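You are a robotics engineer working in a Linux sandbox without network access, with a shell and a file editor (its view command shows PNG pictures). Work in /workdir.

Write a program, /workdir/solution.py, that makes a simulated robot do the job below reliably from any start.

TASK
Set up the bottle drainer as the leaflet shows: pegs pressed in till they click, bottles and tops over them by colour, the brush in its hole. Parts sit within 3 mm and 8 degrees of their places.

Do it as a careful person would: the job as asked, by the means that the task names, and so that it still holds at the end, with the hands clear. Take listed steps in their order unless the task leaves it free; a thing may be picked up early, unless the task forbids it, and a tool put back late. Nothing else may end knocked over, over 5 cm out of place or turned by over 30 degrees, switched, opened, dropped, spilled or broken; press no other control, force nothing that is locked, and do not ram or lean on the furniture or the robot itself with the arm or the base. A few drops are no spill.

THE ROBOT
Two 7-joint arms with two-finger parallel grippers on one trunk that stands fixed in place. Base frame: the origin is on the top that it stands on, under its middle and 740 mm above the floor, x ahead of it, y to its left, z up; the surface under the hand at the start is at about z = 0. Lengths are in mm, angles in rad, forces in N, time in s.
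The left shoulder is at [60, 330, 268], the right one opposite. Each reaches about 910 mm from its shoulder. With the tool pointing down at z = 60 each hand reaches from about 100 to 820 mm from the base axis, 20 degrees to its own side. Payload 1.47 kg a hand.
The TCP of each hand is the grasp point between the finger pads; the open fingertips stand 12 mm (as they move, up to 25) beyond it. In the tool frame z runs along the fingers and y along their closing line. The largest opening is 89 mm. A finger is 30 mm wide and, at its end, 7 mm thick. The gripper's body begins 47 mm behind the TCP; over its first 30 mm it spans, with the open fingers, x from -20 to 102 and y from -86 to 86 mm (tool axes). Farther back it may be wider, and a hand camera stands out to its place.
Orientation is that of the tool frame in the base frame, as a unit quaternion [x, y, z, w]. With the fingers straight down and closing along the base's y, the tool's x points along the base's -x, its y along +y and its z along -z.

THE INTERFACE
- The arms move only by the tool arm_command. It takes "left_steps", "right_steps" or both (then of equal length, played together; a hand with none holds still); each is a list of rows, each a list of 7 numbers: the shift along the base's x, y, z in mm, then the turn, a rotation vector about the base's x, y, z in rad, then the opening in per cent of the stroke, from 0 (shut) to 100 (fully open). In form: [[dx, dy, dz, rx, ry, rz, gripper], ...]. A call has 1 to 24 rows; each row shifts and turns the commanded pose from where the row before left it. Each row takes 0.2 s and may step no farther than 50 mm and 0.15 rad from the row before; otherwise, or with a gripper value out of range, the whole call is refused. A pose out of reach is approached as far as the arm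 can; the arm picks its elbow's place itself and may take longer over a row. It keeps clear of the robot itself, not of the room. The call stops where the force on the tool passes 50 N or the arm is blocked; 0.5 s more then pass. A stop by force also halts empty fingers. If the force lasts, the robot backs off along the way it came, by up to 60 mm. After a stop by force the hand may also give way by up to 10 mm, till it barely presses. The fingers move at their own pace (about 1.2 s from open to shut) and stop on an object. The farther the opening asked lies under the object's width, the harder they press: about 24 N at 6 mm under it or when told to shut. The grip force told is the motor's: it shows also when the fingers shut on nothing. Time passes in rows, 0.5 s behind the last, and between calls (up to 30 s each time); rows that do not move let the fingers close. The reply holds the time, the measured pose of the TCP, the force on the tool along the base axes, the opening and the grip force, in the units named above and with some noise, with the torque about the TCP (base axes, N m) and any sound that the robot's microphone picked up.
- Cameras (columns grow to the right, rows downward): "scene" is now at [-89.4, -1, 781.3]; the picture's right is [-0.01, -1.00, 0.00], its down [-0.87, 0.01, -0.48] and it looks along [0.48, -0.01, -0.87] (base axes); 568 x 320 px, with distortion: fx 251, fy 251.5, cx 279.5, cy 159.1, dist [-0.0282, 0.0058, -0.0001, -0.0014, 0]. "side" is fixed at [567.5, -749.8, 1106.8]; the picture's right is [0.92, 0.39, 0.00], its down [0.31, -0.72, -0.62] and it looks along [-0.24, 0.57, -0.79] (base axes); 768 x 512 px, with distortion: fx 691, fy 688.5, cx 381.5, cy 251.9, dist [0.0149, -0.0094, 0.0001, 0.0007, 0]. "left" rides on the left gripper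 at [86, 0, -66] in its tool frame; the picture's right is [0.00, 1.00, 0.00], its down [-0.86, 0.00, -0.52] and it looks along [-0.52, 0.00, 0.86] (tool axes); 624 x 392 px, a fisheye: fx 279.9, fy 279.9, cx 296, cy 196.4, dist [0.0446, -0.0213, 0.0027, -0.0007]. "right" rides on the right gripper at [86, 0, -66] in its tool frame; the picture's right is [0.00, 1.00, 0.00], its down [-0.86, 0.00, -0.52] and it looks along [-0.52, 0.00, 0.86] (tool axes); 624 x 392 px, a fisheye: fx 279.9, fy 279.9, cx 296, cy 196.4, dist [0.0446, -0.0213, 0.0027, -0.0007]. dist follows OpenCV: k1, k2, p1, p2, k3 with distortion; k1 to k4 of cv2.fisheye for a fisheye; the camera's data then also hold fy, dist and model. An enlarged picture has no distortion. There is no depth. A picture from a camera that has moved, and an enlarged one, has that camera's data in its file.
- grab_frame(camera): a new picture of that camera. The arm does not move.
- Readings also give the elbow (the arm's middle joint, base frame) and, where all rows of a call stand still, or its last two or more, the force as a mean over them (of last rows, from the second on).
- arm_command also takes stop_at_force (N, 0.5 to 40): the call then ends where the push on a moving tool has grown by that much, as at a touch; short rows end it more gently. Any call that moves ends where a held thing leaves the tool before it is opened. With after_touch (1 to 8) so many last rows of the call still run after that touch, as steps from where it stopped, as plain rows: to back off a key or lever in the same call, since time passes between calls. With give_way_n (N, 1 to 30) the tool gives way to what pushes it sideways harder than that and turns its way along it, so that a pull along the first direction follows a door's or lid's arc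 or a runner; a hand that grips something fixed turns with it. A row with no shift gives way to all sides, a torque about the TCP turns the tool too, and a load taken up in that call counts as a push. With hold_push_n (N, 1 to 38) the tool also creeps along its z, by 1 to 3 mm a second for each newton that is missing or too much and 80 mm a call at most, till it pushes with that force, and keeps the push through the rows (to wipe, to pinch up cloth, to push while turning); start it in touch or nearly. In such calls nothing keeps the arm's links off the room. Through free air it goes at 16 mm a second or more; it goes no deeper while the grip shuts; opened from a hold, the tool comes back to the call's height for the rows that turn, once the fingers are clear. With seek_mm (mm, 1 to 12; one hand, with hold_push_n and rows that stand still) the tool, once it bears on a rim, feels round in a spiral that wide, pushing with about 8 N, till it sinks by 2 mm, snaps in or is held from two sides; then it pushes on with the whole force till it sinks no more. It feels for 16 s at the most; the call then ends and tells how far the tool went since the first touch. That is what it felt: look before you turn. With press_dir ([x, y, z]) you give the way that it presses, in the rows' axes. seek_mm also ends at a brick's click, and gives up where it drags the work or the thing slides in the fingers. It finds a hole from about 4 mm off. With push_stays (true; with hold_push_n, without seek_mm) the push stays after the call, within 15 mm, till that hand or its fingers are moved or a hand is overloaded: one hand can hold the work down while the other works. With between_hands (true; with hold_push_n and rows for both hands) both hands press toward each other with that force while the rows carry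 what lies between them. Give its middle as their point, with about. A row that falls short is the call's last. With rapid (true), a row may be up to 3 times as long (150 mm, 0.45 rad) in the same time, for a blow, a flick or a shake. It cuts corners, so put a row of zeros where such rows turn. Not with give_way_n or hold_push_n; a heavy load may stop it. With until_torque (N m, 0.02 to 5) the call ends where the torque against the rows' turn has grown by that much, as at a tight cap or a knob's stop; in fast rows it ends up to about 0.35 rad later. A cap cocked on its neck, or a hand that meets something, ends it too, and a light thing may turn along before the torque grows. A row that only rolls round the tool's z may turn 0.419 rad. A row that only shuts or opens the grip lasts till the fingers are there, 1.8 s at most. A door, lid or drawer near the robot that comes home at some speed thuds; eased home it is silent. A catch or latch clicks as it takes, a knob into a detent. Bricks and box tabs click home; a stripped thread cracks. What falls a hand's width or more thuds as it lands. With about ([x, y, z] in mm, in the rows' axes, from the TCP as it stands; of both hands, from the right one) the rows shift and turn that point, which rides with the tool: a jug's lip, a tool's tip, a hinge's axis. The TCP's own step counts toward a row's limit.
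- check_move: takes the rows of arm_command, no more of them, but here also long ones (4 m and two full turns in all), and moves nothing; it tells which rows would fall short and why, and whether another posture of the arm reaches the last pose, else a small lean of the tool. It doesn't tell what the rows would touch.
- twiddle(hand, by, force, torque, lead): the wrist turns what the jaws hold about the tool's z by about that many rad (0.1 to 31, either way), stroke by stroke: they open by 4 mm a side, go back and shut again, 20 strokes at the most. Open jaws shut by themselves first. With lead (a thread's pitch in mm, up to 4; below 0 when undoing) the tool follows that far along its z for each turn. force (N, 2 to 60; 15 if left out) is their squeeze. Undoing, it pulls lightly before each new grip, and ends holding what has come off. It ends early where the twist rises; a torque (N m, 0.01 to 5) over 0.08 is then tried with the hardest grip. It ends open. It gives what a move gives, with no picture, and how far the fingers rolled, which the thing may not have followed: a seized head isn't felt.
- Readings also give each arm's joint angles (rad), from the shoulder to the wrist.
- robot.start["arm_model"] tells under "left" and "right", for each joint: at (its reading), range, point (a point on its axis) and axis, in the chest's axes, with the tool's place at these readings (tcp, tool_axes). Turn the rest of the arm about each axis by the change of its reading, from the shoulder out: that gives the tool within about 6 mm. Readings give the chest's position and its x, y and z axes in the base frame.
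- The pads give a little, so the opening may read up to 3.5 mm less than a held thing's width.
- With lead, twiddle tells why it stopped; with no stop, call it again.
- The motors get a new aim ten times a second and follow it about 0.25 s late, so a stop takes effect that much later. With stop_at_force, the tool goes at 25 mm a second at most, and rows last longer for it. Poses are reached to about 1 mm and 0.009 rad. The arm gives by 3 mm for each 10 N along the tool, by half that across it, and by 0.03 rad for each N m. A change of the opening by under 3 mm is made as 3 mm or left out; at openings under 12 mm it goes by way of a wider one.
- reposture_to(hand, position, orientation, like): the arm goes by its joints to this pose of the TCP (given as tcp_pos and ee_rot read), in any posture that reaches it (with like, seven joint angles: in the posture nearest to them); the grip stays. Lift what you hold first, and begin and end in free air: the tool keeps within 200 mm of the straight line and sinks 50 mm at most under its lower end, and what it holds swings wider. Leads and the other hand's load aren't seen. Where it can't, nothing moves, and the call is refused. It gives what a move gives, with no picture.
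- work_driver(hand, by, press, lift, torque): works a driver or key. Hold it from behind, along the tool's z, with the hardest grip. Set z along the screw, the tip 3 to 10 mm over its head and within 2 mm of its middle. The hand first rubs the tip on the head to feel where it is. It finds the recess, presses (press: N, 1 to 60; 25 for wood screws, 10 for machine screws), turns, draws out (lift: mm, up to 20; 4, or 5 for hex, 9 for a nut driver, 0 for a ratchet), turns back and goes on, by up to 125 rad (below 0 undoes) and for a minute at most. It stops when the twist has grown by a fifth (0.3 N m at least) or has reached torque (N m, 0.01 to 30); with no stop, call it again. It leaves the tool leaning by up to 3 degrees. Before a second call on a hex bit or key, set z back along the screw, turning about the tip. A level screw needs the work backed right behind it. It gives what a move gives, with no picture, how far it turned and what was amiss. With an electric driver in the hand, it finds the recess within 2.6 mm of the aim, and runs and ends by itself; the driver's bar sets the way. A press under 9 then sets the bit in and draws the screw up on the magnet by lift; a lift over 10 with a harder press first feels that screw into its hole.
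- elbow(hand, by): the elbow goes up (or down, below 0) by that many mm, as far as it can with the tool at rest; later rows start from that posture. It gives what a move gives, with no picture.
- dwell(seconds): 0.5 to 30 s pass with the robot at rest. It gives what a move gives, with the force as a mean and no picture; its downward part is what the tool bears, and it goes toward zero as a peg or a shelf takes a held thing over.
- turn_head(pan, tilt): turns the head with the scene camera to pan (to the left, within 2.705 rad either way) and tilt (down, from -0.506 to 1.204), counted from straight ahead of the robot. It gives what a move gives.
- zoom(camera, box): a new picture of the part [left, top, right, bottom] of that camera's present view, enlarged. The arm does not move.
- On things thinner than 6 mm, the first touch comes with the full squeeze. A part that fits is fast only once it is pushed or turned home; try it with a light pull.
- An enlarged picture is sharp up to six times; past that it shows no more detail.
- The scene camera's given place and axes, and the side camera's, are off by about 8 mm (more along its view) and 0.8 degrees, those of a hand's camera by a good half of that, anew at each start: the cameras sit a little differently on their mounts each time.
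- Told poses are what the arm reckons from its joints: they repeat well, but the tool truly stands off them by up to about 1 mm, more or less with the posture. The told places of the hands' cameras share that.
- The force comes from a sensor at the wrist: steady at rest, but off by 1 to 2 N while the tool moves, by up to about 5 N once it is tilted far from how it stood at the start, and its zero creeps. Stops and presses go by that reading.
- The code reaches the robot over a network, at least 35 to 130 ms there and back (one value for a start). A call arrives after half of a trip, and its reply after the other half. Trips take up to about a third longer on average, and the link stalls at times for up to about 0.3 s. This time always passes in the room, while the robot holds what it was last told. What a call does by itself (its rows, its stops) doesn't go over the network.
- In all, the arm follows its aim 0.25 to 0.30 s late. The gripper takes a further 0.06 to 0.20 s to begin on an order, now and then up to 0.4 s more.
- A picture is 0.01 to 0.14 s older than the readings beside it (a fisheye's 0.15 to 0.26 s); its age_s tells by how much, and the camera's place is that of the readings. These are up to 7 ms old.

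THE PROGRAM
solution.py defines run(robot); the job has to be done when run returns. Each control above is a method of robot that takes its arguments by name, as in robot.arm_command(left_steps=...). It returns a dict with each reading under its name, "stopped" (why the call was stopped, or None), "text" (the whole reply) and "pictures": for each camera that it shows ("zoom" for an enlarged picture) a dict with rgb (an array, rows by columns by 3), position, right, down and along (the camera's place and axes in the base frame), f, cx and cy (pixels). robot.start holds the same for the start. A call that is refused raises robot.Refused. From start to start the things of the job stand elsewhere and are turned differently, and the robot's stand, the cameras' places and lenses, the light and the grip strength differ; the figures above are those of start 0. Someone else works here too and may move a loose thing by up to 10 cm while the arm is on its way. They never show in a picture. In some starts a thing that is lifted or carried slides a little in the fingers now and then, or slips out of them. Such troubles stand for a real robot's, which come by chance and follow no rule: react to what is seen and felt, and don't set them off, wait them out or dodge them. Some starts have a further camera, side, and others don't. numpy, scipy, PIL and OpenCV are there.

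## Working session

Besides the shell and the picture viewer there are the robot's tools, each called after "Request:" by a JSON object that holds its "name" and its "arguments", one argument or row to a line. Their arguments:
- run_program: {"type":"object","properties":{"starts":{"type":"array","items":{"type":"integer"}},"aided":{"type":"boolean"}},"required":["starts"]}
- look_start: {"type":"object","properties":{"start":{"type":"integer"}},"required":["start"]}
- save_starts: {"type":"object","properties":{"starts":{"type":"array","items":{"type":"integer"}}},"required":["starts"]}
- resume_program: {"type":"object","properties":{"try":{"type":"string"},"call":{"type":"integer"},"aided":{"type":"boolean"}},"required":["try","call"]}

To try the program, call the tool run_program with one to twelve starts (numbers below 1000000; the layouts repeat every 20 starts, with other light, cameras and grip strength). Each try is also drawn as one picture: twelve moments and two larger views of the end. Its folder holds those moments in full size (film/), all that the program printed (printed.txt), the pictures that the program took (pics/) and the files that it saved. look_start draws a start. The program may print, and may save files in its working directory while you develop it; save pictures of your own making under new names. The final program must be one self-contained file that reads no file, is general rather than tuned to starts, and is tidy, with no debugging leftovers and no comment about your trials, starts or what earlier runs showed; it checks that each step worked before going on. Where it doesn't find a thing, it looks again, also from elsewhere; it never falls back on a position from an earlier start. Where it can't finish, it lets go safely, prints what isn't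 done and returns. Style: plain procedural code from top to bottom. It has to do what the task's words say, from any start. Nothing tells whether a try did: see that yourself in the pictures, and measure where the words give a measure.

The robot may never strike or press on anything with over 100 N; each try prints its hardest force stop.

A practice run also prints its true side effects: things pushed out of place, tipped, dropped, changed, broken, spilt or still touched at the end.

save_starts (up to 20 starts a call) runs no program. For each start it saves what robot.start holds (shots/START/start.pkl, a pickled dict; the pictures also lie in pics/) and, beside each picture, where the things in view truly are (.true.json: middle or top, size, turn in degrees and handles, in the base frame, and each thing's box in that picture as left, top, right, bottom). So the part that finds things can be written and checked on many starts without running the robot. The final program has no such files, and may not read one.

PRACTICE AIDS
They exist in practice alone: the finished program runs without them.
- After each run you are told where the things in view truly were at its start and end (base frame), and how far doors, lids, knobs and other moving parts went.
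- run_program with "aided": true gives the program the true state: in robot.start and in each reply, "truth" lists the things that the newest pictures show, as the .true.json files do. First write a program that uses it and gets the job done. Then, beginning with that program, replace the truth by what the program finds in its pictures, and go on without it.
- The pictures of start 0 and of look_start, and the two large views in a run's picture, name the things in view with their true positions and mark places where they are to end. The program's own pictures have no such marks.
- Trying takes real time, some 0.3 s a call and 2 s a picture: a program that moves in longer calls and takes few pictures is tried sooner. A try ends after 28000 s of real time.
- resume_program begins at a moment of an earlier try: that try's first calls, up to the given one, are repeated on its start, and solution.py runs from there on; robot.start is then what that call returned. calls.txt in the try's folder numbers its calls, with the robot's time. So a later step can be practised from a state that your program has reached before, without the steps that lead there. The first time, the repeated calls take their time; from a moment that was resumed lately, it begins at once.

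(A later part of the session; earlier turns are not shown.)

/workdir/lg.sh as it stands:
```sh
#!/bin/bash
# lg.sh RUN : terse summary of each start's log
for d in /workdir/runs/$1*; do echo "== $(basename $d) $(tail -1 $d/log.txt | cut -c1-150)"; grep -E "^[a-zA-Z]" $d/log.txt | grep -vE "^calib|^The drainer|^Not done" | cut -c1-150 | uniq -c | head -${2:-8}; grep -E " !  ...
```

Request:
{"name": "run_program", "arguments": {
  "starts": [100,101,102,103,104,105,106,107,108,109,110,111],
  "aided": false
}}

```text
start 100: the program ran to its end; ended at 1316 s after 919 calls; force stops 0; side effects: none; picture: runs/032_start100/film.png
truly, at the start (base frame, mm): drainer base middle [294.0, -50.0, 14.0], turned -176.0 degrees; pink baby bottle middle [347.0, -344.0, 57.0], turned -78.0 degrees; pink bottle top middle [414.0, -239.0, 30.0], turned -78.0 degrees; green baby bottle middle [433.0, -325.0, 57.0], turned -78.0 degrees; green bottle top middle [214.0, -265.0, 30.0], turned -129.0 degrees; blue baby bottle middle [241.0, -365.0, 57.0], turned 169.0 degrees; blue bottle top middle [328.0, -258.0, 30.0], turned -78.0 degrees; teat brush middle [446.0, 292.0, 79.0], turned -87.0 degrees; long peg middle [358.0, 343.0, 54.0], turned -87.0 degrees; long peg middle [361.0, 288.0, 54.0], turned -87.0 degrees; long peg middle [363.0, 233.0, 54.0], turned -87.0 degrees; short peg middle [253.0, 364.0, 11.0], turned -19.0 degrees; short peg middle [225.0, 310.0, 11.0], turned 104.0 degrees; short peg middle [273.0, 229.0, 24.0], turned -87.0 degrees; drainer leaflet middle [615.0, -37.0, 133.0], turned -91.0 degrees; grey tray middle [351.0, 288.0, 13.0], turned -87.0 degrees
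truly, at the end (base frame, mm): drainer base middle [293.0, -49.0, 14.0], turned -176.0 degrees; pink baby bottle middle [405.0, -78.0, 80.0], turned -81.0 degrees; pink bottle top middle [401.0, -2.0, 53.0], turned -75.0 degrees; green baby bottle middle [325.0, -83.0, 80.0], turned -93.0 degrees; green bottle top middle [321.0, -7.0, 53.0], turned -94.0 degrees; blue baby bottle middle [245.0, -88.0, 80.0], turned 169.0 degrees; blue bottle top middle [241.0, -12.0, 53.0], turned -32.0 degrees; teat brush middle [173.0, -56.0, 82.0], turned -43.0 degrees; long peg middle [325.0, -83.0, 63.0], turned -27.0 degrees; long peg middle [246.0, -88.0, 63.0], turned -87.0 degrees; long peg middle [405.0, -78.0, 63.0], turned -87.0 degrees; short peg middle [321.0, -7.0, 33.0], turned 90.0 degrees; short peg middle [241.0, -12.0, 33.0], turned 45.0 degrees; short peg middle [400.0, -2.0, 34.0], turned -100.0 degrees; yellow tea towel middle [288.0, -587.0, 28.0], its own corners [[285.0, -630.0, 1.0], [256.0, -708.0, 1.0], [338.0, -592.0, 1.0], [334.0, -452.0, 1.0]], 19% lying open; orange t-shirt middle [158.0, 714.0, 32.0], its own corners (two of the hem, then the upper outer ends) [[71.0, 706.0, 2.0], [144.0, 719.0, 1.0], [204.0, 616.0, 1.0], [100.0, 790.0, 1.0]], the middle of its top edge [246.0, 691.0, 2.0], 21% lying open

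start 101: the program ran to its end; ended at 1311 s after 874 calls; force stops 0; side effects: none; picture: runs/032_start101/film.png
truly, at the start (base frame, mm): drainer base middle [385.0, 42.0, 14.0], turned -88.0 degrees; pink baby bottle middle [337.0, -326.0, 57.0], turned -86.0 degrees; pink bottle top middle [418.0, -232.0, 30.0], turned -86.0 degrees; green baby bottle middle [425.0, -320.0, 57.0], turned -86.0 degrees; green bottle top middle [230.0, -233.0, 30.0], turned 75.0 degrees; blue baby bottle middle [225.0, -321.0, 57.0], turned 107.0 degrees; blue bottle top middle [330.0, -238.0, 30.0], turned -86.0 degrees; teat brush middle [435.0, 330.0, 79.0], turned -90.0 degrees; long peg middle [350.0, 385.0, 54.0], turned -90.0 degrees; long peg middle [350.0, 330.0, 54.0], turned -90.0 degrees; long peg middle [350.0, 275.0, 54.0], turned -90.0 degrees; short peg middle [260.0, 385.0, 24.0], turned -90.0 degrees; short peg middle [257.0, 357.0, 11.0], turned -45.0 degrees; short peg middle [260.0, 275.0, 24.0], turned -90.0 degrees; drainer leaflet middle [609.0, 22.0, 133.0], turned -88.0 degrees; cream tray middle [334.0, -282.0, 6.0], turned -86.0 degrees
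truly, at the end (base frame, mm): drainer base middle [380.0, 45.0, 14.0], turned -87.0 degrees; pink baby bottle middle [411.0, 156.0, 80.0], turned -85.0 degrees; pink bottle top middle [335.0, 153.0, 53.0], turned -26.0 degrees; green baby bottle middle [414.0, 75.0, 80.0], turned -83.0 degrees; green bottle top middle [338.0, 72.0, 53.0], turned -166.0 degrees; blue baby bottle middle [419.0, -5.0, 80.0], turned -149.0 degrees; blue bottle top middle [343.0, -8.0, 53.0], turned 50.0 degrees; teat brush middle [387.0, -75.0, 82.0], turned -164.0 degrees; long peg middle [415.0, 76.0, 63.0], turned -89.0 degrees; long peg middle [419.0, -3.0, 63.0], turned -90.0 degrees; long peg middle [411.0, 156.0, 63.0], turned -90.0 degrees; short peg middle [339.0, 72.0, 33.0], turned 136.0 degrees; short peg middle [343.0, -7.0, 33.0], turned -149.0 degrees; short peg middle [335.0, 152.0, 34.0], turned -15.0 degrees; glass brush middle [350.0, -735.0, 99.0], turned -90.0 degrees; yellow tea towel middle [288.0, -537.0, 28.0], its own corners [[285.0, -580.0, 1.0], [256.0, -658.0, 1.0], [338.0, -542.0, 1.0], [334.0, -402.0, 1.0]], 19% lying open

start 102: the program ran to its end; ended at 1238 s after 824 calls; force stops 0; side effects: none; picture: runs/032_start102/film.png
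truly, at the start (base frame, mm): drainer base middle [278.0, 49.0, 14.0], turned -132.0 degrees; pink baby bottle middle [293.0, -311.0, 57.0], turned -91.0 degrees; pink bottle top middle [381.0, -224.0, 30.0], turned -91.0 degrees; green baby bottle middle [381.0, -312.0, 57.0], turned -91.0 degrees; green bottle top middle [119.0, -233.0, 26.0], turned 71.0 degrees; blue baby bottle middle [182.0, -343.0, 57.0], turned -4.0 degrees; blue bottle top middle [293.0, -223.0, 30.0], turned -91.0 degrees; teat brush middle [385.0, 330.0, 79.0], turned -90.0 degrees; long peg middle [300.0, 385.0, 54.0], turned -90.0 degrees; long peg middle [300.0, 330.0, 54.0], turned -90.0 degrees; long peg middle [300.0, 275.0, 54.0], turned -90.0 degrees; short peg middle [255.0, 370.0, 11.0], turned 132.0 degrees; short peg middle [210.0, 330.0, 24.0], turned -90.0 degrees; short peg middle [210.0, 275.0, 24.0], turned -90.0 degrees; drainer leaflet middle [559.0, 3.0, 133.0], turned -89.0 degrees; grey tray middle [290.0, 330.0, 13.0], turned -90.0 degrees
truly, at the end (base frame, mm): drainer base middle [275.0, 51.0, 14.0], turned -132.0 degrees; pink baby bottle middle [374.0, 110.0, 80.0], turned -91.0 degrees; pink bottle top middle [317.0, 161.0, 53.0], turned 89.0 degrees; green baby bottle middle [322.0, 49.0, 80.0], turned -136.0 degrees; green bottle top middle [264.0, 100.0, 53.0], turned -169.0 degrees; blue baby bottle middle [268.0, -11.0, 80.0], turned 56.0 degrees; blue bottle top middle [212.0, 40.0, 53.0], turned -15.0 degrees; teat brush middle [195.0, -37.0, 82.0], turned -90.0 degrees; long peg middle [322.0, 50.0, 63.0], turned -90.0 degrees; long peg middle [269.0, -10.0, 63.0], turned -90.0 degrees; long peg middle [375.0, 110.0, 63.0], turned -89.0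 degrees; short peg middle [212.0, 40.0, 33.0], turned -149.0 degrees; short peg middle [265.0, 100.0, 33.0], turned -91.0 degrees; short peg middle [318.0, 160.0, 33.0], turned -90.0 degrees; glass brush middle [300.0, -735.0, 99.0], turned -90.0 degrees; yellow tea towel middle [238.0, -537.0, 28.0], its own corners [[235.0, -580.0, 1.0], [206.0, -658.0, 1.0], [288.0, -542.0, 1.0], [284.0, -403.0, 1.0]], 19% lying open

start 103: the program ran to its end; ended at 1473 s after 969 calls; force stops 1, the hardest at 50 N; side effects: none; picture: runs/032_start103/film.png
truly, at the start (base frame, mm): drainer base middle [288.0, 90.0, 14.0], turned -94.0 degrees; pink baby bottle middle [357.0, -258.0, 57.0], turned -84.0 degrees; pink bottle top middle [436.0, -161.0, 30.0], turned -84.0 degrees; green baby bottle middle [445.0, -249.0, 57.0], turned -84.0 degrees; green bottle top middle [261.0, -179.0, 30.0], turned -84.0 degrees; blue baby bottle middle [101.0, -231.0, 53.0], turned 35.0 degrees; blue bottle top middle [348.0, -170.0, 30.0], turned -84.0 degrees; teat brush middle [435.0, 380.0, 79.0], turned -90.0 degrees; long peg middle [350.0, 435.0, 54.0], turned -90.0 degrees; long peg middle [350.0, 380.0, 54.0], turned -90.0 degrees; long peg middle [350.0, 325.0, 54.0], turned -90.0 degrees; short peg middle [307.0, 431.0, 11.0], turned -110.0 degrees; short peg middle [223.0, 363.0, 11.0], turned -42.0 degrees; short peg middle [260.0, 325.0, 24.0], turned -90.0 degrees; drainer leaflet middle [615.0, 85.0, 133.0], turned -90.0 degrees; cream tray middle [353.0, -214.0, 6.0], turned -84.0 degrees
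truly, at the end (base frame, mm): drainer base middle [282.0, 94.0, 14.0], turned -93.0 degrees; pink baby bottle middle [324.0, 201.0, 80.0], turned -84.0 degrees; pink bottle top middle [248.0, 206.0, 53.0], turned -9.0 degrees; green baby bottle middle [321.0, 121.0, 80.0], turned -82.0 degrees; green bottle top middle [243.0, 126.0, 53.0], turned 21.0 degrees; blue baby bottle middle [316.0, 41.0, 80.0], turned -101.0 degrees; blue bottle top middle [240.0, 47.0, 53.0], turned 20.0 degrees; teat brush middle [275.0, -25.0, 82.0], turned -90.0 degrees; long peg middle [319.0, 122.0, 63.0], turned -90.0 degrees; long peg middle [315.0, 42.0, 64.0], turned -105.0 degrees; long peg middle [324.0, 202.0, 63.0], turned -89.0 degrees; short peg middle [243.0, 126.0, 33.0], turned -106.0 degrees; short peg middle [239.0, 47.0, 33.0], turned 150.0 degrees; short peg middle [248.0, 206.0, 33.0], turned -90.0 degrees; glass brush middle [350.0, -685.0, 99.0], turned -90.0 degrees; steel beaker middle [265.0, -685.0, 57.0], turned -90.0 degrees

start 104: the program ran to its end; ended at 1269 s after 860 calls; force stops 0; side effects: none; picture: runs/032_start104/film.png
truly, at the start (base frame, mm): drainer base middle [279.0, 21.0, 14.0], turned -112.0 degrees; pink baby bottle middle [290.0, -304.0, 57.0], turned -90.0 degrees; pink bottle top middle [378.0, -216.0, 30.0], turned -90.0 degrees; green baby bottle middle [378.0, -304.0, 57.0], turned -90.0 degrees; green bottle top middle [184.0, -206.0, 30.0], turned 178.0 degrees; blue baby bottle middle [175.0, -296.0, 57.0], turned 111.0 degrees; blue bottle top middle [290.0, -216.0, 30.0], turned -90.0 degrees; teat brush middle [387.0, 337.0, 79.0], turned -87.0 degrees; long peg middle [300.0, 389.0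, 54.0], turned -87.0 degrees; long peg middle [302.0, 334.0, 54.0], turned -87.0 degrees; long peg middle [305.0, 279.0, 54.0], turned -87.0 degrees; short peg middle [249.0, 354.0, 11.0], turned 102.0 degrees; short peg middle [212.0, 330.0, 24.0], turned -87.0 degrees; short peg middle [215.0, 275.0, 24.0], turned -87.0 degrees; drainer leaflet middle [560.0, 72.0, 133.0], turned -92.0 degrees; grey tray middle [292.0, 333.0, 13.0], turned -87.0 degrees
truly, at the end (base frame, mm): drainer base middle [277.0, 24.0, 14.0], turned -112.0 degrees; pink baby bottle middle [350.0, 112.0, 80.0], turned -38.0 degrees; pink bottle top middle [279.0, 141.0, 53.0], turned 75.0 degrees; green baby bottle middle [320.0, 38.0, 80.0], turned -83.0 degrees; green bottle top middle [250.0, 66.0, 53.0], turned -92.0 degrees; blue baby bottle middle [292.0, -35.0, 80.0], turned 119.0 degrees; blue bottle top middle [220.0, -8.0, 53.0], turned 15.0 degrees; teat brush middle [232.0, -87.0, 82.0], turned -87.0 degrees; long peg middle [321.0, 38.0, 63.0], turned 152.0 degrees; long peg middle [291.0, -36.0, 63.0], turned -117.0 degrees; long peg middle [351.0, 113.0, 63.0], turned -87.0 degrees; short peg middle [221.0, -8.0, 33.0], turned -168.0 degrees; short peg middle [251.0, 67.0, 33.0], turned -70.0 degrees; short peg middle [280.0, 141.0, 33.0], turned -118.0 degrees; glass brush middle [300.0, -735.0, 99.0], turned -90.0 degrees; yellow tea towel middle [238.0, -537.0, 28.0], its own corners [[235.0, -580.0, 1.0], [206.0, -658.0, 1.0], [288.0, -542.0, 1.0], [284.0, -403.0, 1.0]], 19% lying open

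start 105: the program ran to its end; ended at 1119 s after 827 calls; force stops 0; side effects: none; picture: runs/032_start105/film.png
truly, at the start (base frame, mm): drainer base middle [278.0, 177.0, 14.0], turned -13.0 degrees; pink baby bottle middle [291.0, -194.0, 57.0], turned -94.0 degrees; pink bottle top middle [385.0, -112.0, 30.0], turned -94.0 degrees; green baby bottle middle [379.0, -200.0, 57.0], turned -94.0 degrees; green bottle top middle [219.0, -87.0, 30.0], turned 139.0 degrees; blue baby bottle middle [32.0, -196.0, 53.0], turned -178.0 degrees; blue bottle top middle [297.0, -106.0, 30.0], turned -94.0 degrees; teat brush middle [383.0, 425.0, 79.0], turned -87.0 degrees; long peg middle [295.0, 476.0, 54.0], turned -87.0 degrees; long peg middle [298.0, 421.0, 54.0], turned -87.0 degrees; long peg middle [301.0, 366.0, 54.0], turned -87.0 degrees; short peg middle [171.0, 482.0, 11.0], turned 169.0 degrees; short peg middle [208.0, 416.0, 24.0], turned -87.0 degrees; short peg middle [211.0, 361.0, 24.0], turned -87.0 degrees; drainer leaflet middle [562.0, 147.0, 133.0], turned -89.0 degrees; orange t-shirt middle [109.0, 864.0, 32.0], its own corners (two of the hem, then the upper outer ends) [[21.0, 856.0, 2.0], [94.0, 869.0, 1.0], [154.0, 766.0, 1.0], [50.0, 940.0, 1.0]], the middle of its top edge [196.0, 841.0, 2.0], 21% lying open
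truly, at the end (base frame, mm): drainer base middle [270.0, 183.0, 14.0], turned -14.0 degrees; pink baby bottle middle [173.0, 245.0, 80.0], turned -154.0 degrees; pink bottle top middle [154.0, 170.0, 53.0], turned -4.0 degrees; green baby bottle middle [250.0, 226.0, 80.0], turned 5.0 degrees; green bottle top middle [232.0, 151.0, 53.0], turned 130.0 degrees; blue baby bottle middle [327.0, 206.0, 80.0], turned -102.0 degrees; blue bottle top middle [308.0, 131.0, 53.0], turned -94.0 degrees; teat brush middle [386.0, 154.0, 82.0], turned -134.0 degrees; long peg middle [172.0, 245.0, 63.0], turned -177.0 degrees; long peg middle [328.0, 206.0, 64.0], turned -89.0 degrees; long peg middle [250.0, 225.0, 63.0], turned -88.0 degrees; short peg middle [309.0, 132.0, 33.0], turned -134.0 degrees; short peg middle [154.0, 171.0, 33.0], turned -166.0 degrees; short peg middle [231.0, 151.0, 33.0], turned -149.0 degrees; glass brush middle [300.0, -635.0, 99.0], turned -90.0 degrees; steel beaker middle [215.0, -635.0, 57.0], turned -90.0 degrees

start 106: the program ran to its end; ended at 1329 s after 929 calls; force stops 0; side effects: none; picture: runs/032_start106/film.png
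truly, at the start (base frame, mm): drainer base middle [280.0, -67.0, 14.0], turned 6.0 degrees; pink baby bottle middle [356.0, -347.0, 57.0], turned -89.0 degrees; pink bottle top middle [443.0, -258.0, 30.0], turned -89.0 degrees; green baby bottle middle [444.0, -346.0, 57.0], turned -89.0 degrees; green bottle top middle [267.0, -260.0, 30.0], turned -89.0 degrees; blue baby bottle middle [177.0, -359.0, 53.0], turned 113.0 degrees; blue bottle top middle [355.0, -259.0, 30.0], turned -89.0 degrees; teat brush middle [444.0, 285.0, 79.0], turned -88.0 degrees; long peg middle [356.0, 336.0, 54.0], turned -88.0 degrees; long peg middle [359.0, 281.0, 54.0], turned -88.0 degrees; long peg middle [361.0, 226.0, 54.0], turned -88.0 degrees; short peg middle [328.0, 319.0, 11.0], turned -72.0 degrees; short peg middle [289.0, 267.0, 11.0], turned 45.0 degrees; short peg middle [271.0, 223.0, 24.0], turned -88.0 degrees; cream tray middle [356.0, -303.0, 6.0], turned -89.0 degrees; drainer leaflet middle [615.0, -15.0, 133.0], turned -90.0 degrees
truly, at the end (base frame, mm): drainer base middle [277.0, -62.0, 14.0], turned 5.0 degrees; pink baby bottle middle [163.0, -34.0, 80.0], turned -89.0 degrees; pink bottle top middle [170.0, -111.0, 53.0], turned 1.0 degrees; green baby bottle middle [244.0, -27.0, 80.0], turned -90.0 degrees; green bottle top middle [252.0, -104.0, 53.0], turned -164.0 degrees; blue baby bottle middle [325.0, -21.0, 80.0], turned 113.0 degrees; blue bottle top middle [330.0, -98.0, 53.0], turned -149.0 degrees; teat brush middle [397.0, -51.0, 82.0], turned -28.0 degrees; long peg middle [244.0, -28.0, 63.0], turned -28.0 degrees; long peg middle [323.0, -21.0, 63.0], turned -87.0 degrees; long peg middle [164.0, -35.0, 63.0], turned -88.0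 degrees; short peg middle [250.0, -104.0, 33.0], turned -31.0 degrees; short peg middle [330.0, -97.0, 33.0], turned -32.0 degrees; short peg middle [170.0, -111.0, 34.0], turned -88.0 degrees; cream tray middle [356.0, -303.0, 6.0], turned -89.0 degrees; yellow tea towel middle [288.0, -587.0, 28.0], its own corners [[285.0, -630.0, 1.0], [256.0, -708.0, 1.0], [338.0, -592.0, 1.0], [334.0, -452.0, 1.0]], 19% lying open

start 107: the program ran to its end; ended at 1681 s after 1131 calls; force stops 0; side effects: none; picture: runs/032_start107/film.png
truly, at the start (base frame, mm): drainer base middle [331.0, 120.0, 14.0], turned -17.0 degrees; pink baby bottle middle [351.0, -245.0, 57.0], turned -91.0 degrees; pink bottle top middle [440.0, -159.0, 30.0], turned -91.0 degrees; green baby bottle middle [439.0, -247.0, 57.0], turned -91.0 degrees; green bottle top middle [245.0, -177.0, 30.0], turned -119.0 degrees; blue baby bottle middle [157.0, -194.0, 53.0], turned -172.0 degrees; blue bottle top middle [353.0, -157.0, 30.0], turned -91.0 degrees; teat brush middle [438.0, 375.0, 79.0], turned -92.0 degrees; long peg middle [355.0, 433.0, 54.0], turned -92.0 degrees; long peg middle [353.0, 378.0, 54.0], turned -92.0 degrees; long peg middle [351.0, 323.0, 54.0], turned -92.0 degrees; short peg middle [225.0, 405.0, 11.0], turned 28.0 degrees; short peg middle [225.0, 349.0, 11.0], turned 52.0 degrees; short peg middle [261.0, 326.0, 24.0], turned -92.0 degrees; cream tray middle [352.0, -201.0, 6.0], turned -91.0 degrees; grey tray middle [343.0, 379.0, 13.0], turned -92.0 degrees
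truly, at the end (base frame, mm): drainer base middle [326.0, 123.0, 14.0], turned -18.0 degrees; pink baby bottle middle [231.0, 192.0, 80.0], turned -90.0 degrees; pink bottle top middle [209.0, 119.0, 53.0], turned -91.0 degrees; green baby bottle middle [308.0, 167.0, 80.0], turned 179.0 degrees; green bottle top middle [285.0, 94.0, 53.0], turned 135.0 degrees; blue baby bottle middle [384.0, 142.0, 80.0], turned -50.0 degrees; blue bottle top middle [361.0, 70.0, 53.0], turned 150.0 degrees; teat brush middle [440.0, 87.0, 82.0], turned -91.0 degrees; long peg middle [308.0, 167.0, 63.0], turned -166.0 degrees; long peg middle [384.0, 142.0, 64.0], turned -94.0 degrees; long peg middle [232.0, 191.0, 63.0], turned -91.0 degrees; short peg middle [285.0, 94.0, 34.0], turned -136.0 degrees; short peg middle [361.0, 70.0, 34.0], turned -104.0 degrees; short peg middle [209.0, 119.0, 33.0], turned -136.0 degrees; glass brush middle [350.0, -685.0, 99.0], turned -90.0 degrees; steel beaker middle [265.0, -685.0, 57.0], turned -90.0 degrees

start 108: the program ran to its end; ended at 1248 s after 880 calls; force stops 0; side effects: none; picture: runs/032_start108/film.png
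truly, at the start (base frame, mm): drainer base middle [330.0, 81.0, 14.0], turned 82.0 degrees; pink baby bottle middle [358.0, -277.0, 57.0], turned -88.0 degrees; pink bottle top middle [443.0, -186.0, 30.0], turned -88.0 degrees; green baby bottle middle [446.0, -274.0, 57.0], turned -88.0 degrees; green bottle top middle [153.0, -179.0, 26.0], turned -134.0 degrees; blue baby bottle middle [254.0, -274.0, 57.0], turned 18.0 degrees; blue bottle top middle [355.0, -189.0, 30.0], turned -88.0 degrees; teat brush middle [436.0, 385.0, 79.0], turned -86.0 degrees; long peg middle [348.0, 434.0, 54.0], turned -86.0 degrees; long peg middle [351.0, 379.0, 54.0], turned -86.0 degrees; long peg middle [355.0, 324.0, 54.0], turned -86.0 degrees; short peg middle [257.0, 449.0, 11.0], turned 177.0 degrees; short peg middle [219.0, 356.0, 11.0], turned -103.0 degrees; short peg middle [266.0, 318.0, 24.0], turned -86.0 degrees; drainer leaflet middle [615.0, 85.0, 133.0], turned -90.0 degrees; cream tray middle [356.0, -233.0, 6.0], turned -88.0 degrees
truly, at the end (base frame, mm): drainer base middle [329.0, 83.0, 14.0], turned 82.0 degrees; pink baby bottle middle [277.0, -22.0, 80.0], turned -88.0 degrees; pink bottle top middle [353.0, -31.0, 53.0], turned -88.0 degrees; green baby bottle middle [289.0, 58.0, 80.0], turned 17.0 degrees; green bottle top middle [365.0, 47.0, 53.0], turned 151.0 degrees; blue baby bottle middle [300.0, 137.0, 80.0], turned 123.0 degrees; blue bottle top middle [376.0, 127.0, 53.0], turned -148.0 degrees; teat brush middle [345.0, 201.0, 82.0], turned -26.0 degrees; long peg middle [289.0, 58.0, 63.0], turned 169.0 degrees; long peg middle [300.0, 137.0, 63.0], turned -87.0 degrees; long peg middle [278.0, -21.0, 63.0], turned -87.0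 degrees; short peg middle [364.0, 47.0, 33.0], turned 46.0 degrees; short peg middle [375.0, 126.0, 33.0], turned 59.0 degrees; short peg middle [353.0, -32.0, 33.0], turned -177.0 degrees; glass brush middle [350.0, -685.0, 99.0], turned -90.0 degrees; steel beaker middle [265.0, -685.0, 57.0], turned -90.0 degrees

start 109: the program ran to its end; ended at 1177 s after 836 calls; force stops 0; side effects: none; picture: runs/032_start109/film.png
truly, at the start (base frame, mm): drainer base middle [262.0, 77.0, 14.0], turned 15.0 degrees; pink baby bottle middle [303.0, -286.0, 57.0], turned -87.0 degrees; pink bottle top middle [387.0, -195.0, 30.0], turned -87.0 degrees; green baby bottle middle [391.0, -283.0, 57.0], turned -87.0 degrees; green bottle top middle [116.0, -246.0, 26.0], turned 12.0 degrees; blue baby bottle middle [195.0, -315.0, 57.0], turned -111.0 degrees; blue bottle top middle [299.0, -199.0, 30.0], turned -87.0 degrees; teat brush middle [389.0, 352.0, 79.0], turned -82.0 degrees; long peg middle [297.0, 395.0, 54.0], turned -82.0 degrees; long peg middle [305.0, 340.0, 54.0], turned -82.0 degrees; long peg middle [312.0, 286.0, 54.0], turned -82.0 degrees; short peg middle [186.0, 412.0, 11.0], turned -171.0 degrees; short peg middle [238.0, 354.0, 11.0], turned -135.0 degrees; short peg middle [223.0, 274.0, 24.0], turned -82.0 degrees; drainer leaflet middle [560.0, 24.0, 133.0], turned -90.0 degrees; grey tray middle [295.0, 339.0, 13.0], turned -82.0 degrees
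truly, at the end (base frame, mm): drainer base middle [259.0, 81.0, 14.0], turned 14.0 degrees; pink baby bottle middle [144.0, 88.0, 80.0], turned -87.0 degrees; pink bottle top middle [162.0, 15.0, 53.0], turned -38.0 degrees; green baby bottle middle [221.0, 108.0, 80.0], turned -148.0 degrees; green bottle top middle [240.0, 34.0, 53.0], turned -93.0 degrees; blue baby bottle middle [300.0, 128.0, 80.0], turned -111.0 degrees; blue bottle top middle [318.0, 54.0, 53.0], turned -150.0 degrees; teat brush middle [375.0, 110.0, 82.0], turned -82.0 degrees; long peg middle [221.0, 108.0, 63.0], turned 175.0 degrees; long peg middle [299.0, 128.0, 63.0], turned -81.0 degrees; long peg middle [144.0, 89.0, 63.0], turned -83.0 degrees; short peg middle [317.0, 54.0, 33.0], turned -89.0 degrees; short peg middle [240.0, 35.0, 33.0], turned 1.0 degrees; short peg middle [162.0, 15.0, 34.0], turned -85.0 degrees; glass brush middle [300.0, -735.0, 99.0], turned -90.0 degrees; yellow tea towel middle [238.0, -537.0, 28.0], its own corners [[235.0, -580.0, 1.0], [206.0, -658.0, 1.0], [288.0, -542.0, 1.0], [284.0, -403.0, 1.0]], 19% lying open

start 110: the program ran to its end; ended at 1429 s after 1037 calls; force stops 1, the hardest at 50 N; side effects: none; picture: runs/032_start110/film.png
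truly, at the start (base frame, mm): drainer base middle [300.0, 149.0, 14.0], turned -33.0 degrees; pink baby bottle middle [353.0, -195.0, 57.0], turned -90.0 degrees; pink bottle top middle [440.0, -106.0, 30.0], turned -90.0 degrees; green baby bottle middle [441.0, -194.0, 57.0], turned -90.0 degrees; green bottle top middle [136.0, -173.0, 26.0], turned 120.0 degrees; blue baby bottle middle [235.0, -214.0, 57.0], turned -95.0 degrees; blue bottle top middle [352.0, -107.0, 30.0], turned -90.0 degrees; teat brush middle [449.0, 448.0, 79.0], turned -87.0 degrees; long peg middle [362.0, 499.0, 54.0], turned -87.0 degrees; long peg middle [364.0, 444.0, 54.0], turned -87.0 degrees; long peg middle [367.0, 389.0, 54.0], turned -87.0 degrees; short peg middle [244.0, 520.0, 11.0], turned -22.0 degrees; short peg middle [256.0, 415.0, 11.0], turned -45.0 degrees; short peg middle [277.0, 384.0, 24.0], turned -87.0 degrees; grey tray middle [354.0, 443.0, 13.0], turned -87.0 degrees; drainer leaflet middle [615.0, 135.0, 133.0], turned -90.0 degrees
truly, at the end (base frame, mm): drainer base middle [297.0, 151.0, 14.0], turned -33.0 degrees; pink baby bottle middle [222.0, 240.0, 80.0], turned -89.0 degrees; pink bottle top middle [183.0, 176.0, 53.0], turned 1.0 degrees; green baby bottle middle [291.0, 197.0, 80.0], turned -76.0 degrees; green bottle top middle [250.0, 132.0, 53.0], turned -90.0 degrees; blue baby bottle middle [358.0, 154.0, 80.0], turned 159.0 degrees; blue bottle top middle [317.0, 90.0, 53.0], turned -90.0 degrees; teat brush middle [397.0, 86.0, 82.0], turned -135.0 degrees; long peg middle [223.0, 240.0, 63.0], turned -177.0 degrees; long peg middle [358.0, 154.0, 64.0], turned -86.0 degrees; long peg middle [291.0, 197.0, 63.0], turned 167.0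 degrees; short peg middle [317.0, 90.0, 33.0], turned -106.0 degrees; short peg middle [250.0, 133.0, 34.0], turned -30.0 degrees; short peg middle [182.0, 176.0, 33.0], turned -163.0 degrees; glass brush middle [350.0, -635.0, 99.0], turned -90.0 degrees; steel beaker middle [265.0, -635.0, 57.0], turned -90.0 degrees

start 111: the program ran to its end; ended at 1277 s after 905 calls; force stops 0; side effects: none; picture: runs/032_start111/film.png
truly, at the start (base frame, mm): drainer base middle [296.0, 108.0, 14.0], turned -18.0 degrees; pink baby bottle middle [321.0, -213.0, 57.0], turned -92.0 degrees; pink bottle top middle [412.0, -128.0, 30.0], turned -92.0 degrees; green baby bottle middle [409.0, -216.0, 57.0], turned -92.0 degrees; green bottle top middle [223.0, -105.0, 30.0], turned 7.0 degrees; blue baby bottle middle [226.0, -243.0, 57.0], turned 101.0 degrees; blue bottle top middle [325.0, -125.0, 30.0], turned -92.0 degrees; teat brush middle [437.0, 425.0, 79.0], turned -89.0 degrees; long peg middle [351.0, 478.0, 54.0], turned -89.0 degrees; long peg middle [352.0, 423.0, 54.0], turned -89.0 degrees; long peg middle [354.0, 368.0, 54.0], turned -89.0 degrees; short peg middle [244.0, 458.0, 11.0], turned -25.0 degrees; short peg middle [222.0, 410.0, 11.0], turned -34.0 degrees; short peg middle [264.0, 366.0, 24.0], turned -89.0 degrees; drainer leaflet middle [607.0, 126.0, 133.0], turned -89.0 degrees; grey tray middle [342.0, 423.0, 13.0], turned -89.0 degrees
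truly, at the end (base frame, mm): drainer base middle [293.0, 111.0, 14.0], turned -18.0 degrees; pink baby bottle middle [200.0, 179.0, 80.0], turned -93.0 degrees; pink bottle top middle [176.0, 108.0, 53.0], turned -93.0 degrees; green baby bottle middle [276.0, 155.0, 80.0], turned 173.0 degrees; green bottle top middle [252.0, 82.0, 53.0], turned -38.0 degrees; blue baby bottle middle [353.0, 128.0, 80.0], turned 26.0 degrees; blue bottle top middle [328.0, 57.0, 53.0], turned -1.0 degrees; teat brush middle [407.0, 72.0, 82.0], turned -135.0 degrees; long peg middle [201.0, 179.0, 63.0], turned -176.0 degrees; long peg middle [352.0, 129.0, 63.0], turned -89.0 degrees; long peg middle [276.0, 154.0, 64.0], turned -89.0 degrees; short peg middle [252.0, 82.0, 33.0], turned -60.0 degrees; short peg middle [328.0, 57.0, 33.0], turned -106.0 degrees; short peg middle [176.0, 107.0, 33.0], turned -118.0 degrees; glass brush middle [350.0, -635.0, 99.0], turned -90.0 degrees; steel beaker middle [265.0, -635.0, 57.0], turned -90.0 degrees
```

```bash
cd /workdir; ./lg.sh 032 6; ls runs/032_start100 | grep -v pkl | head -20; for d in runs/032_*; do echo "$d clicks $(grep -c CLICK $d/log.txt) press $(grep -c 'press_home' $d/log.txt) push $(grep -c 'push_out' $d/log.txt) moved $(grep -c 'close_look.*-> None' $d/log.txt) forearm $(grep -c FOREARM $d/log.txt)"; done
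```

```text
== 032_start100 The drainer is set up.
== 032_start101 The drainer is set up.
== 032_start102 The drainer is set up.
== 032_start103 The drainer is set up.
  537 #377   ! snap stopped in row 1 (left hand): the force on the tool passed its limit at 50 N (the readings [243.2 126.7  77. ] [0.3 0.  0.4]
== 032_start104 The drainer is set up.
  673 #477   ! thud None [281.8  71.6 320.5] [0.3 0.1 1.2]
== 032_start105 The drainer is set up.
== 032_start106 The drainer is set up.
      1 short peg in hole 6: the right hand does not get over that place
      1 While clearing up: reposture_to was refused: it found no way there; nothing moved
== 032_start107 The drainer is set up.
      1 short peg in hole 4: the fingers met something on their way to the short peg
      1 short peg in hole 6: the short peg cannot be carried there
      3 While clearing up: the short peg cannot be carried there
== 032_start108 The drainer is set up.
== 032_start109 The drainer is set up.
== 032_start110 The drainer is set up.
  680 #482   ! snap stopped in row 1 (left hand): the force on the tool passed its limit at 50 N (the readings [317.9  88.9  77.5] [-0.8 -0.4  0.5]
== 032_start111 The drainer is set up.
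      1 pink top: the fingers did not shut on the top
calls.txt
film
film.png
log.txt
pics
printed.txt
solution.py
runs/032_start100 clicks 6 press 2 push 1 moved 0 forearm 0
runs/032_start101 clicks 6 press 1 push 1 moved 1 forearm 0
runs/032_start102 clicks 6 press 1 push 0 moved 0 forearm 0
runs/032_start103 clicks 6 press 3 push 0 moved 0 forearm 0
runs/032_start104 clicks 6 press 1 push 0 moved 0 forearm 0
runs/032_start105 clicks 6 press 1 push 0 moved 1 forearm 0
runs/032_start106 clicks 6 press 2 push 0 moved 1 forearm 2
runs/032_start107 clicks 6 press 2 push 0 moved 0 forearm 0
runs/032_start108 clicks 6 press 2 push 0 moved 0 forearm 0
runs/032_start109 clicks 6 press 1 push 0 moved 1 forearm 0
runs/032_start110 clicks 6 press 1 push 0 moved 0 forearm 0
runs/032_start111 clicks 6 press 2 push 0 moved 0 forearm 0
```

View /workdir/runs/032_start110/film.png

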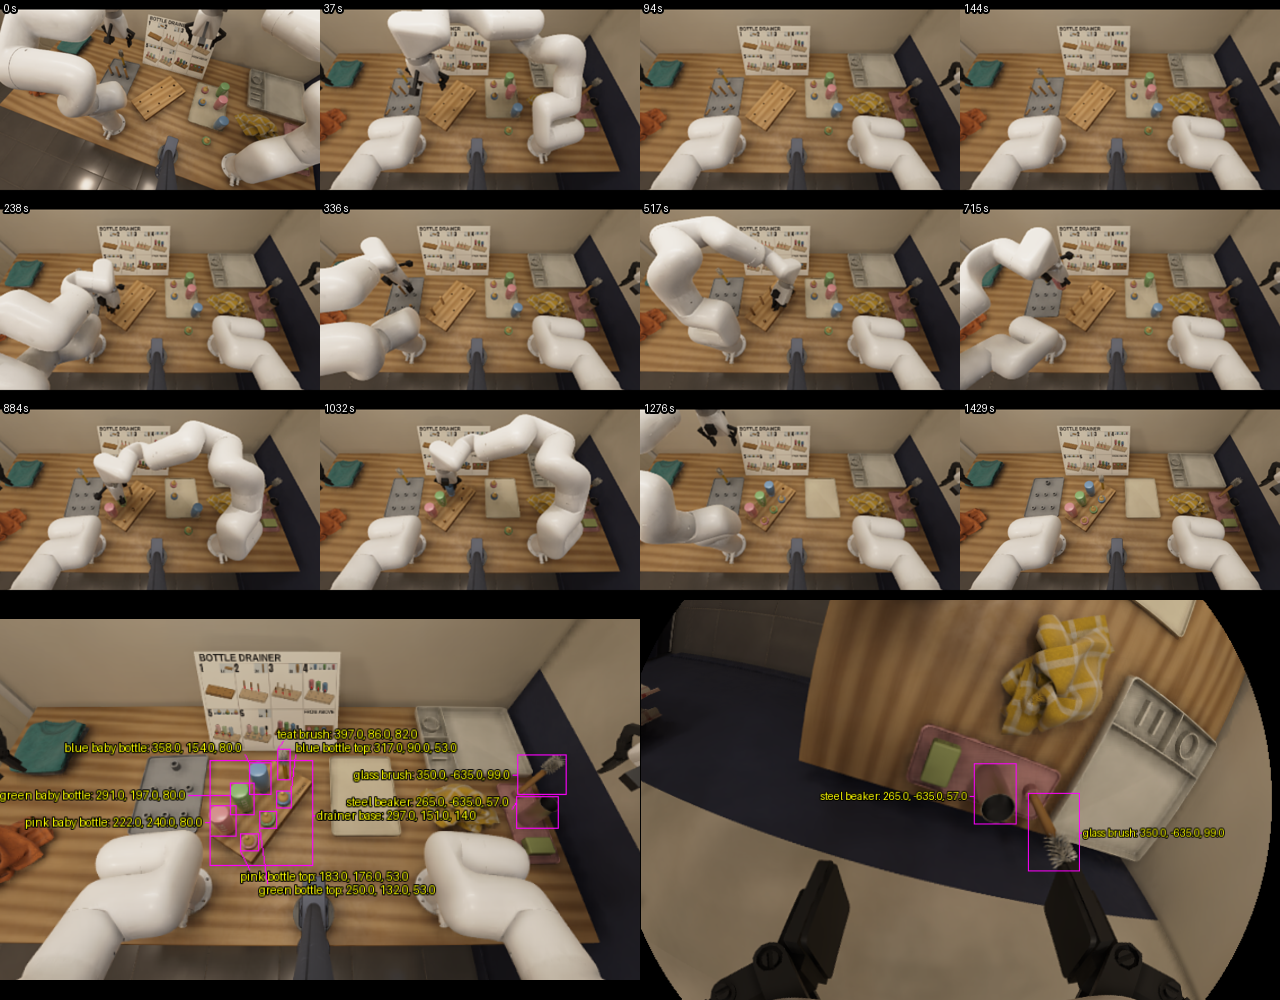

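```bash
cd /workdir && echo ---104; grep -n -B12 -A10 "thud" runs/032_start104/log.txt | grep -v "photo\|TEXT" | cut -c1-230; echo ---111; grep -n -B9 -A10 "^pink top: the fingers" runs/032_start111/log.txt | grep -v "photo\|TEXT" | cut -c1-230
```

```text
---104
194-  640 #448   ! None stopped in row 9 (right hand): the force on the tool changed by as much as was asked; the  [353.3 111.4 111.1] [-0.5 -0.1  1.1]
195-  644 #449 lower (right,pi bottle m[353.5 110.7  80. ] a[  0.   0. 100.] s0.00) -> -3.7
196-  645 #450 release (right) -> pi bottle m[353.6 111.2  76.3] a[ -0.   0. 100.] s0.00
198-     trueup pi bottle m[352.2 116.7  80. ] a[ -0.   1. 100.] s0.89 off [-1.3  6.   0. ] 
199-  650 #455 descend (right,[352.2 117.  115.5],yaw0/t0) -> True
200-  652 #456 grip (right,pi bottle m[352.2 116.7  80. ] a[ -0.   1. 100.] s0.89,[352.2 117.  115.5],yaw0/t0, bottle m[ 0.   0.  35.4] a[   0.    0. -100.] s0.00) -> None
201-  661 #464 descend (right,[353.3 110.7 119. ],yaw0/t-0,[ 0.5  0.  88. ]) -> True
203-  665 #470   ! None stopped in row 10 (right hand): the force on the tool changed by as much as was asked; the [353.  111.5 111.3] [ 0.3 -0.1  1.2]
204-  668 #471 lower (right,pi bottle m[353.5 110.7  80. ] a[  0.   0. 100.] s0.00) -> -3.7
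205-  670 #472 release (right) -> pi bottle m[353.6 111.4  76.3] a[ -1.   0. 100.] s0.00
206:  673 #477   ! thud None [281.8  71.6 320.5] [0.3 0.1 1.2]
209-        base m[276.4  23.5   0. ] a[-37. -93.   0.] s0.91
210-     check pi bottle m[350.5 119.   80.2] a[ -2.   1. 100.] s0.12 off [-0.2  6.7  0.2] 
211-  687 #482 misplaced ((6)) -> (6)
212-  687 #482 install (right,6) -> False
213-  691 #484 reposture (right,[ 150. -540.  380.],yaw109/t0,[-0.1 -1.  -0.5  2.2 -0.4  1.9 -2.4]) -> None
216-  704 #491 look_at ([350.7 112.2   0. ],0) missing [] doubt []
---111
280-  916 #663 install (right,8) -> True
281-  916 #663 fill (8) -> True
282-  916 #663 PLAN pi top m[ 412.7 -128.    29.6] a[ -0.   0. 100.] s0.92 left cost 1.7 w54 pick ([ 412.7 -128.    35.5],yaw75/t-14) place ([176.4 107.3  58.5],yaw-75/t-14) 
285-  931 #670 close_look (pi top m[ 412.7 -128.    29.6] a[ -0.   0. 100.] s0.92,left,[ 412.7 -128.    35.5],yaw75/t-14,[ 412.7 -128.   149.9],[0.9 0.3 0.  1.9 0.3 0.8 2. ]) -> pi top m[ 412.6 -128.7   29.6] a[ -0.   0. 100.] s0.
286-  941 #675 descend (left,[ 412.6 -128.7   35.5],yaw75/t-14) -> True
287-  944 #677 grip (left,pi top m[ 412.6 -128.7   29.6] a[ -0.   0. 100.] s0.94,[ 412.6 -128.7   35.5],yaw75/t-14, top m[1.5 0.  5.7] a[-25.   0. -97.] s0.00) RAISED the fingers did not shut on the top
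288-  944 #677 take (pi top m[ 412.7 -128.    29.6] a[ -0.   0. 100.] s0.92,{}) RAISED the fingers did not shut on the top
289:pink top: the fingers did not shut on the top
290-  954 #681 reposture (left,[150. 540. 380.],yaw-109/t0,[-0.1 -1.  -0.5  2.2 -0.4  1.9 -2.4]) -> None
293-  966 #688 look_at ([ 412.6 -128.7    0. ],0) missing [] doubt []
294-  966 #688 PLAN pi top m[ 398.1 -184.4   29.5] a[  0.   0. 100.] s0.92 right cost 1.5 w54 pick ([ 398.  -184.9   36.7],yaw75/t29) place ([176.3 106.8  59.8],yaw75/t29) 
297-  982 #694 close_look (pi top m[ 398.1 -184.4   29.5] a[  0.   0. 100.] s0.92,right,[ 398.  -184.9   36.7],yaw75/t29,[ 398.  -184.9  151.4],[ 0.6 -0.4 -0.3  2.7  0.6  0.6 -1.5]) -> pi top m[ 398.  -184.4   29.8] a[ -0.   0. 10
298-  994 #700 descend (right,[ 397.9 -184.8   37. ],yaw75/t29) -> True
299-  996 #701 grip (right,pi top m[ 398.  -184.4   29.8] a[ -0.   0. 100.] s0.96,[ 397.9 -184.8   37. ],yaw75/t29, top m[-3.   0.   6.6] a[ 48.   0. -88.] s0.00) -> None
```

```bash
cd /workdir && echo ---106; grep -n -B12 -A10 "^short peg in hole 6: the right" runs/032_start106/log.txt | grep -v "photo\|TEXT" | cut -c1-260; echo ---107; grep -n -B22 -A40 "^short peg in hole 6: the short" runs/032_start107/log.txt | grep -v "photo\|TEXT" | cut -c1-220
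```

```text
---106
148-  530 #363   ! None stopped in row 5 (left hand): the force on the tool changed by as much as was asked; the c [410.3 245.9  37. ] [0.6 0.2 1.2]
149-  533 #364 lower (left,pe short peg m[410.3 228.8  10.9] a[   4. -100.    0.] s0.92) -> 0.4
150-  534 #365 release (left) -> pe short peg m[410.7 228.8  11.3] a[   4. -100.   -0.] s0.00
151-  539 #368 PLAN pe short peg m[410.7 228.8  11.3] a[   4. -100.   -0.] s1.00 right cost 1.0 w23 pick ([411.5 206.1  29.5],yaw92/t64) place ([348.9 -96.9  56.8],yaw-0/t-26) 
152-  544 #370 reposture (left,[150. 540. 380.],yaw-109/t0,[-0.1 -1.  -0.5  2.2 -0.4  1.9 -2.4]) -> None
154-  558 #376 FOREARM right drop 120 [ 173.7 -204.2  512.7  365.7    5.6  306.7] ([411.8 205.8 149.7],yaw92/t64)
156-  559 #377 FOREARM right drop 120 [ 173.7 -204.2  512.7  365.7    5.6  306.7] ([411.9 205.9 149.7],yaw92/t64)
157-  559 #377 close_look (pe short peg m[410.7 228.8  11.3] a[   4. -100.   -0.] s1.00,right,[411.5 206.1  29.5],yaw92/t64,[411.5 206.1 149.4],[ 0.8  0.4 -0.   2.   1.9  0.7 -2.4]) RAISED the right hand does not get over that place
158-  559 #377 take (pe short peg m[410.7 228.8  11.3] a[   4. -100.   -0.] s1.00,{}) RAISED the right hand does not get over that place
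159:short peg in hole 6: the right hand does not get over that place
160-  560 #378 PLAN pe short peg m[410.7 228.8  11.3] a[   4. -100.   -0.] s1.00 right cost 1.1 w23 pick ([411.2 212.9  34. ],yaw92/t40) place ([ 346.7 -113.    55.3],yaw-45/t-50) 
163-  570 #384 close_look (pe short peg m[410.7 228.8  11.3] a[   4. -100.   -0.] s1.00,right,[411.2 212.9  34. ],yaw92/t40,[411.2 212.9 153.9],[ 0.8  0.4  0.2  1.9  1.   0.4 -1.5]) -> pe short peg m[412.2 228.7  10.9] a[   3. -100.    0.] s0.91
164-  584 #392 descend (right,[412.7 212.9  33.6],yaw92/t40) -> True
165-  585 #393 grip (right,pe short peg m[412.2 228.7  10.9] a[   3. -100.    0.] s0.91,[412.7 212.9  33.6],yaw92/t40, short peg m[-2.7 -0.  27.6] a[-76.   0. -64.] s0.00) -> None
166-  588 #395 take (pe short peg m[410.7 228.8  11.3] a[   4. -100.   -0.] s1.00,{}) -> True
168-        base m[277.5 -62.6   0. ] a[100.   8.   0.] s0.88
---107
165-  616 #393 release (left) -> pe short peg m[284.6  94.2  40.4] a[  0.   0. 100.] s0.00
166-  621 #396 install (left,4) -> False
167-  628 #398 reposture (left,[150. 540. 380.],yaw-109/t0,[-0.1 -1.  -0.5  2.2 -0.4  1.9 -2.4]) -> None
169-        base m[326.3 123.1   0. ] a[ 95. -31.   0.] s0.91
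170-  649 #411 descend (right,[285.5  94.3  91.4],yaw105/t0) -> True
171-  660 #424   ! snap None [286.2  94.   78.3] [-0.5  0.  11.8]
172-  660 #424 feel 12.6:-0,-0,0 10.6:0,0,0 9.6:-0,-0,0 8.3:0,-1,0 6.4:-0,0,1 6.3:-0,-0,2 5.7:-0,-1,6 5.6:-1,-0,8 5.2:-1,-1,9 4.6:-1,-1,10 4.4:-1,-2,13 3.3:-1,0,14 0.9:-0,0,12 dxy [ 0.7 -0.3] CLICK
173-  665 #429 press_home (4) -> True
174-  665 #429 fill (4) -> True
175-  665 #429 PLAN pe short peg m[222.9 350.6  11. ] a[-62. -78.   1.] s0.82 right cost 13.8 w19 pick ([227.6 356.5  33.6],yaw-128/t-20) place ([401.9 329.1  33.6],yaw-92/t-20) station pe short peg m[401.6 321.7  10.9] 
178-  688 #437 close_look (pe short peg m[222.9 350.6  11. ] a[-62. -78.   1.] s0.82,right,[227.6 356.5  33.6],yaw-128/t-20,[227.6 356.5 153.8],[ 1.4  0.7 -0.   1.4 -0.2  0.8 -2.6]) -> pe short peg m[223.5 350.1  11. ] a
179-  702 #446 descend (right,[228.1 356.1  33.6],yaw-127/t-20) -> True
180-  704 #447 grip (right,pe short peg m[223.5 350.1  11. ] a[-61. -79.   1.] s0.90,[228.1 356.1  33.6],yaw-127/t-20, short peg m[14.8 -0.  18.7] a[ 94.  -0. -34.] s0.00) -> None
181-  706 #449 take (pe short peg m[222.9 350.6  11. ] a[-62. -78.   1.] s0.82,{}) -> True
182-  706 #450 verdict right hand would fall short: row 3, 4, 5, 6, 7, 8, 9, 10, 11, 12, 13, 14, 15, 16, 17 (row 3: the arm would meet the other arm; short by 7.0 mm and 0.227 rad; another posture of the arm reaches the 
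183-  706 #451 verdict right hand would fall short: row 1, 2 (row 1: joint 7 at its end (1 is at the shoulder); short by 16.0 mm and 0.052 rad; another posture of the arm reaches the last pose)
184-  709 #453 REFUSED reposture_to was refused: it found no way there; nothing moved
185-  709 #453 reposture (right,[401.9 329.4 270. ],yaw-92/t-20,[1.  0.8 0.  0.9 0.2 1.2 2.6]) RAISED reposture_to was refused: it found no way there; nothing moved
186-  709 #453 travel RAISED reposture_to was refused: it found no way there; nothing moved
187:short peg in hole 6: the short peg cannot be carried there
188-While clearing up: the short peg cannot be carried there
189-While clearing up: the short peg cannot be carried there
190-While clearing up: the short peg cannot be carried there
192-  717 #458 held short peg foot [-4.   0.  24.9] -> [-3.1  0.1 26.1] dax [ 0.3 -0.   0.9] s0.90  
193-  726 #461 descend (right,[408.2 325.5  38.5],yaw-152/t-19,[-3.1  0.1 26.1]) -> True
195-  726 #462   ! None stopped in row 6 (right hand): the force on the tool changed by as much as was asked; the  [408.1 325.4  34.5] [0.  0.1 0.4]
196-  729 #463 lower (right,pe short peg m[400.8 321.5  10.9] a[-88. -47.   0.] s0.90) -> -0.0
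197-  730 #464 release (right) -> pe short peg m[400.6 321.6  10.9] a[-88. -47.  -0.] s0.00
198-  734 #467 PLAN pe short peg m[400.6 321.6  10.9] a[-88. -47.  -0.] s1.00 left cost 1.4 w23 pick ([386.7 314.1  33.7],yaw28/t40) place ([350.2  49.9  55.3],yaw-120/t-50) 
200-  741 #469 reposture (right,[ 150. -540.  380.],yaw109/t0,[-0.1 -1.  -0.5  2.2 -0.4  1.9 -2.4]) -> None
203-  756 #476 close_look (pe short peg m[400.6 321.6  10.9] a[-88. -47.  -0.] s1.00,left,[386.7 314.1  33.7],yaw28/t40,[386.7 314.1 153.9],[ 0.3 -0.7 -0.2  3.  -1.2  0.5  1.7]) -> pe short peg m[400.4 322.   10.9] a[-88
204-  769 #483 descend (left,[386.5 314.6  33.7],yaw28/t40) -> True
205-  770 #484 grip (left,pe short peg m[400.4 322.   10.9] a[-88. -47.   0.] s0.87,[386.5 314.6  33.7],yaw28/t40, short peg m[-2.7 -0.  27.6] a[-76.   0. -64.] s0.00) -> None
206-  773 #486 take (pe short peg m[400.6 321.6  10.9] a[-88. -47.  -0.] s1.00,{}) -> True
208-  781 #490 find_plate ({},base,[326.3 123.1   0. ],120) ->  base m[326.3 123.4   0. ] a[ 95. -31.   0.] s0.79
209-        base m[326.3 123.4   0. ] a[ 95. -31.   0.] s0.79
211-  783 #492 held short peg foot [11.6 -0.  41.1] -> [11.7 -0.1 40.7] dax [ 0.1 -0.  -0.1] s0.86  
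212-  792 #497 descend (left,[349.7  50.   66.4],yaw-120/t-49,[11.7 -0.1 40.7]) -> True
213-  802 #509 feel 15.3:0,1,-0 14.1:0,1,-0 13.1:-0,1,1 11.0:-1,-1,1 9.5:-0,0,2 9.2:0,1,3 7.1:0,1,3 dxy [ 0.2 -0.1] 
214-  804 #511 lower (left,pe short peg m[361.3  70.2  33. ] a[  0.   0. 100.] s0.00,True) -> 7.1
215-  805 #512 release (left) -> pe short peg m[361.4  70.2  40.1] a[  1.  -0. 100.] s0.00
216-  810 #515 install (left,5) -> False
218-        base m[325.7 123.5   0. ] a[ 95. -31.   0.] s0.85
219-  823 #522 descend (left,[361.1  70.1  91.4],yaw-60/t0) -> True
220-  832 #534   ! snap None [361.8  69.5  78. ] [0.7 0.2 8.4]
221-  833 #534 feel 12.6:0,1,0 10.4:0,1,0 9.2:0,0,-0 8.2:0,1,0 6.6:0,0,1 6.2:0,0,3 5.4:0,0,4 5.2:-0,1,7 5.1:-2,2,10 5.0:-1,1,11 2.4:0,0,9 0.6:1,0,8 dxy [ 0.7 -0.6] CLICK
222-  837 #538 press_home (5) -> True
223-  837 #538 fill (5) -> True
224-  837 #538 PLAN pi bottle m[ 351.3 -245.2   57.2] a[ -0.  -0. 100.] s0.91 right cost 1.3 w61 pick ([ 351.2 -245.2   92.6],yaw15/t0) place ([232.1 191.5 115.4],yaw105/t0) 
225-  842 #540 reposture (left,[150. 540. 380.],yaw-109/t0,[-0.1 -1.  -0.5  2.2 -0.4  1.9 -2.4]) -> None
```

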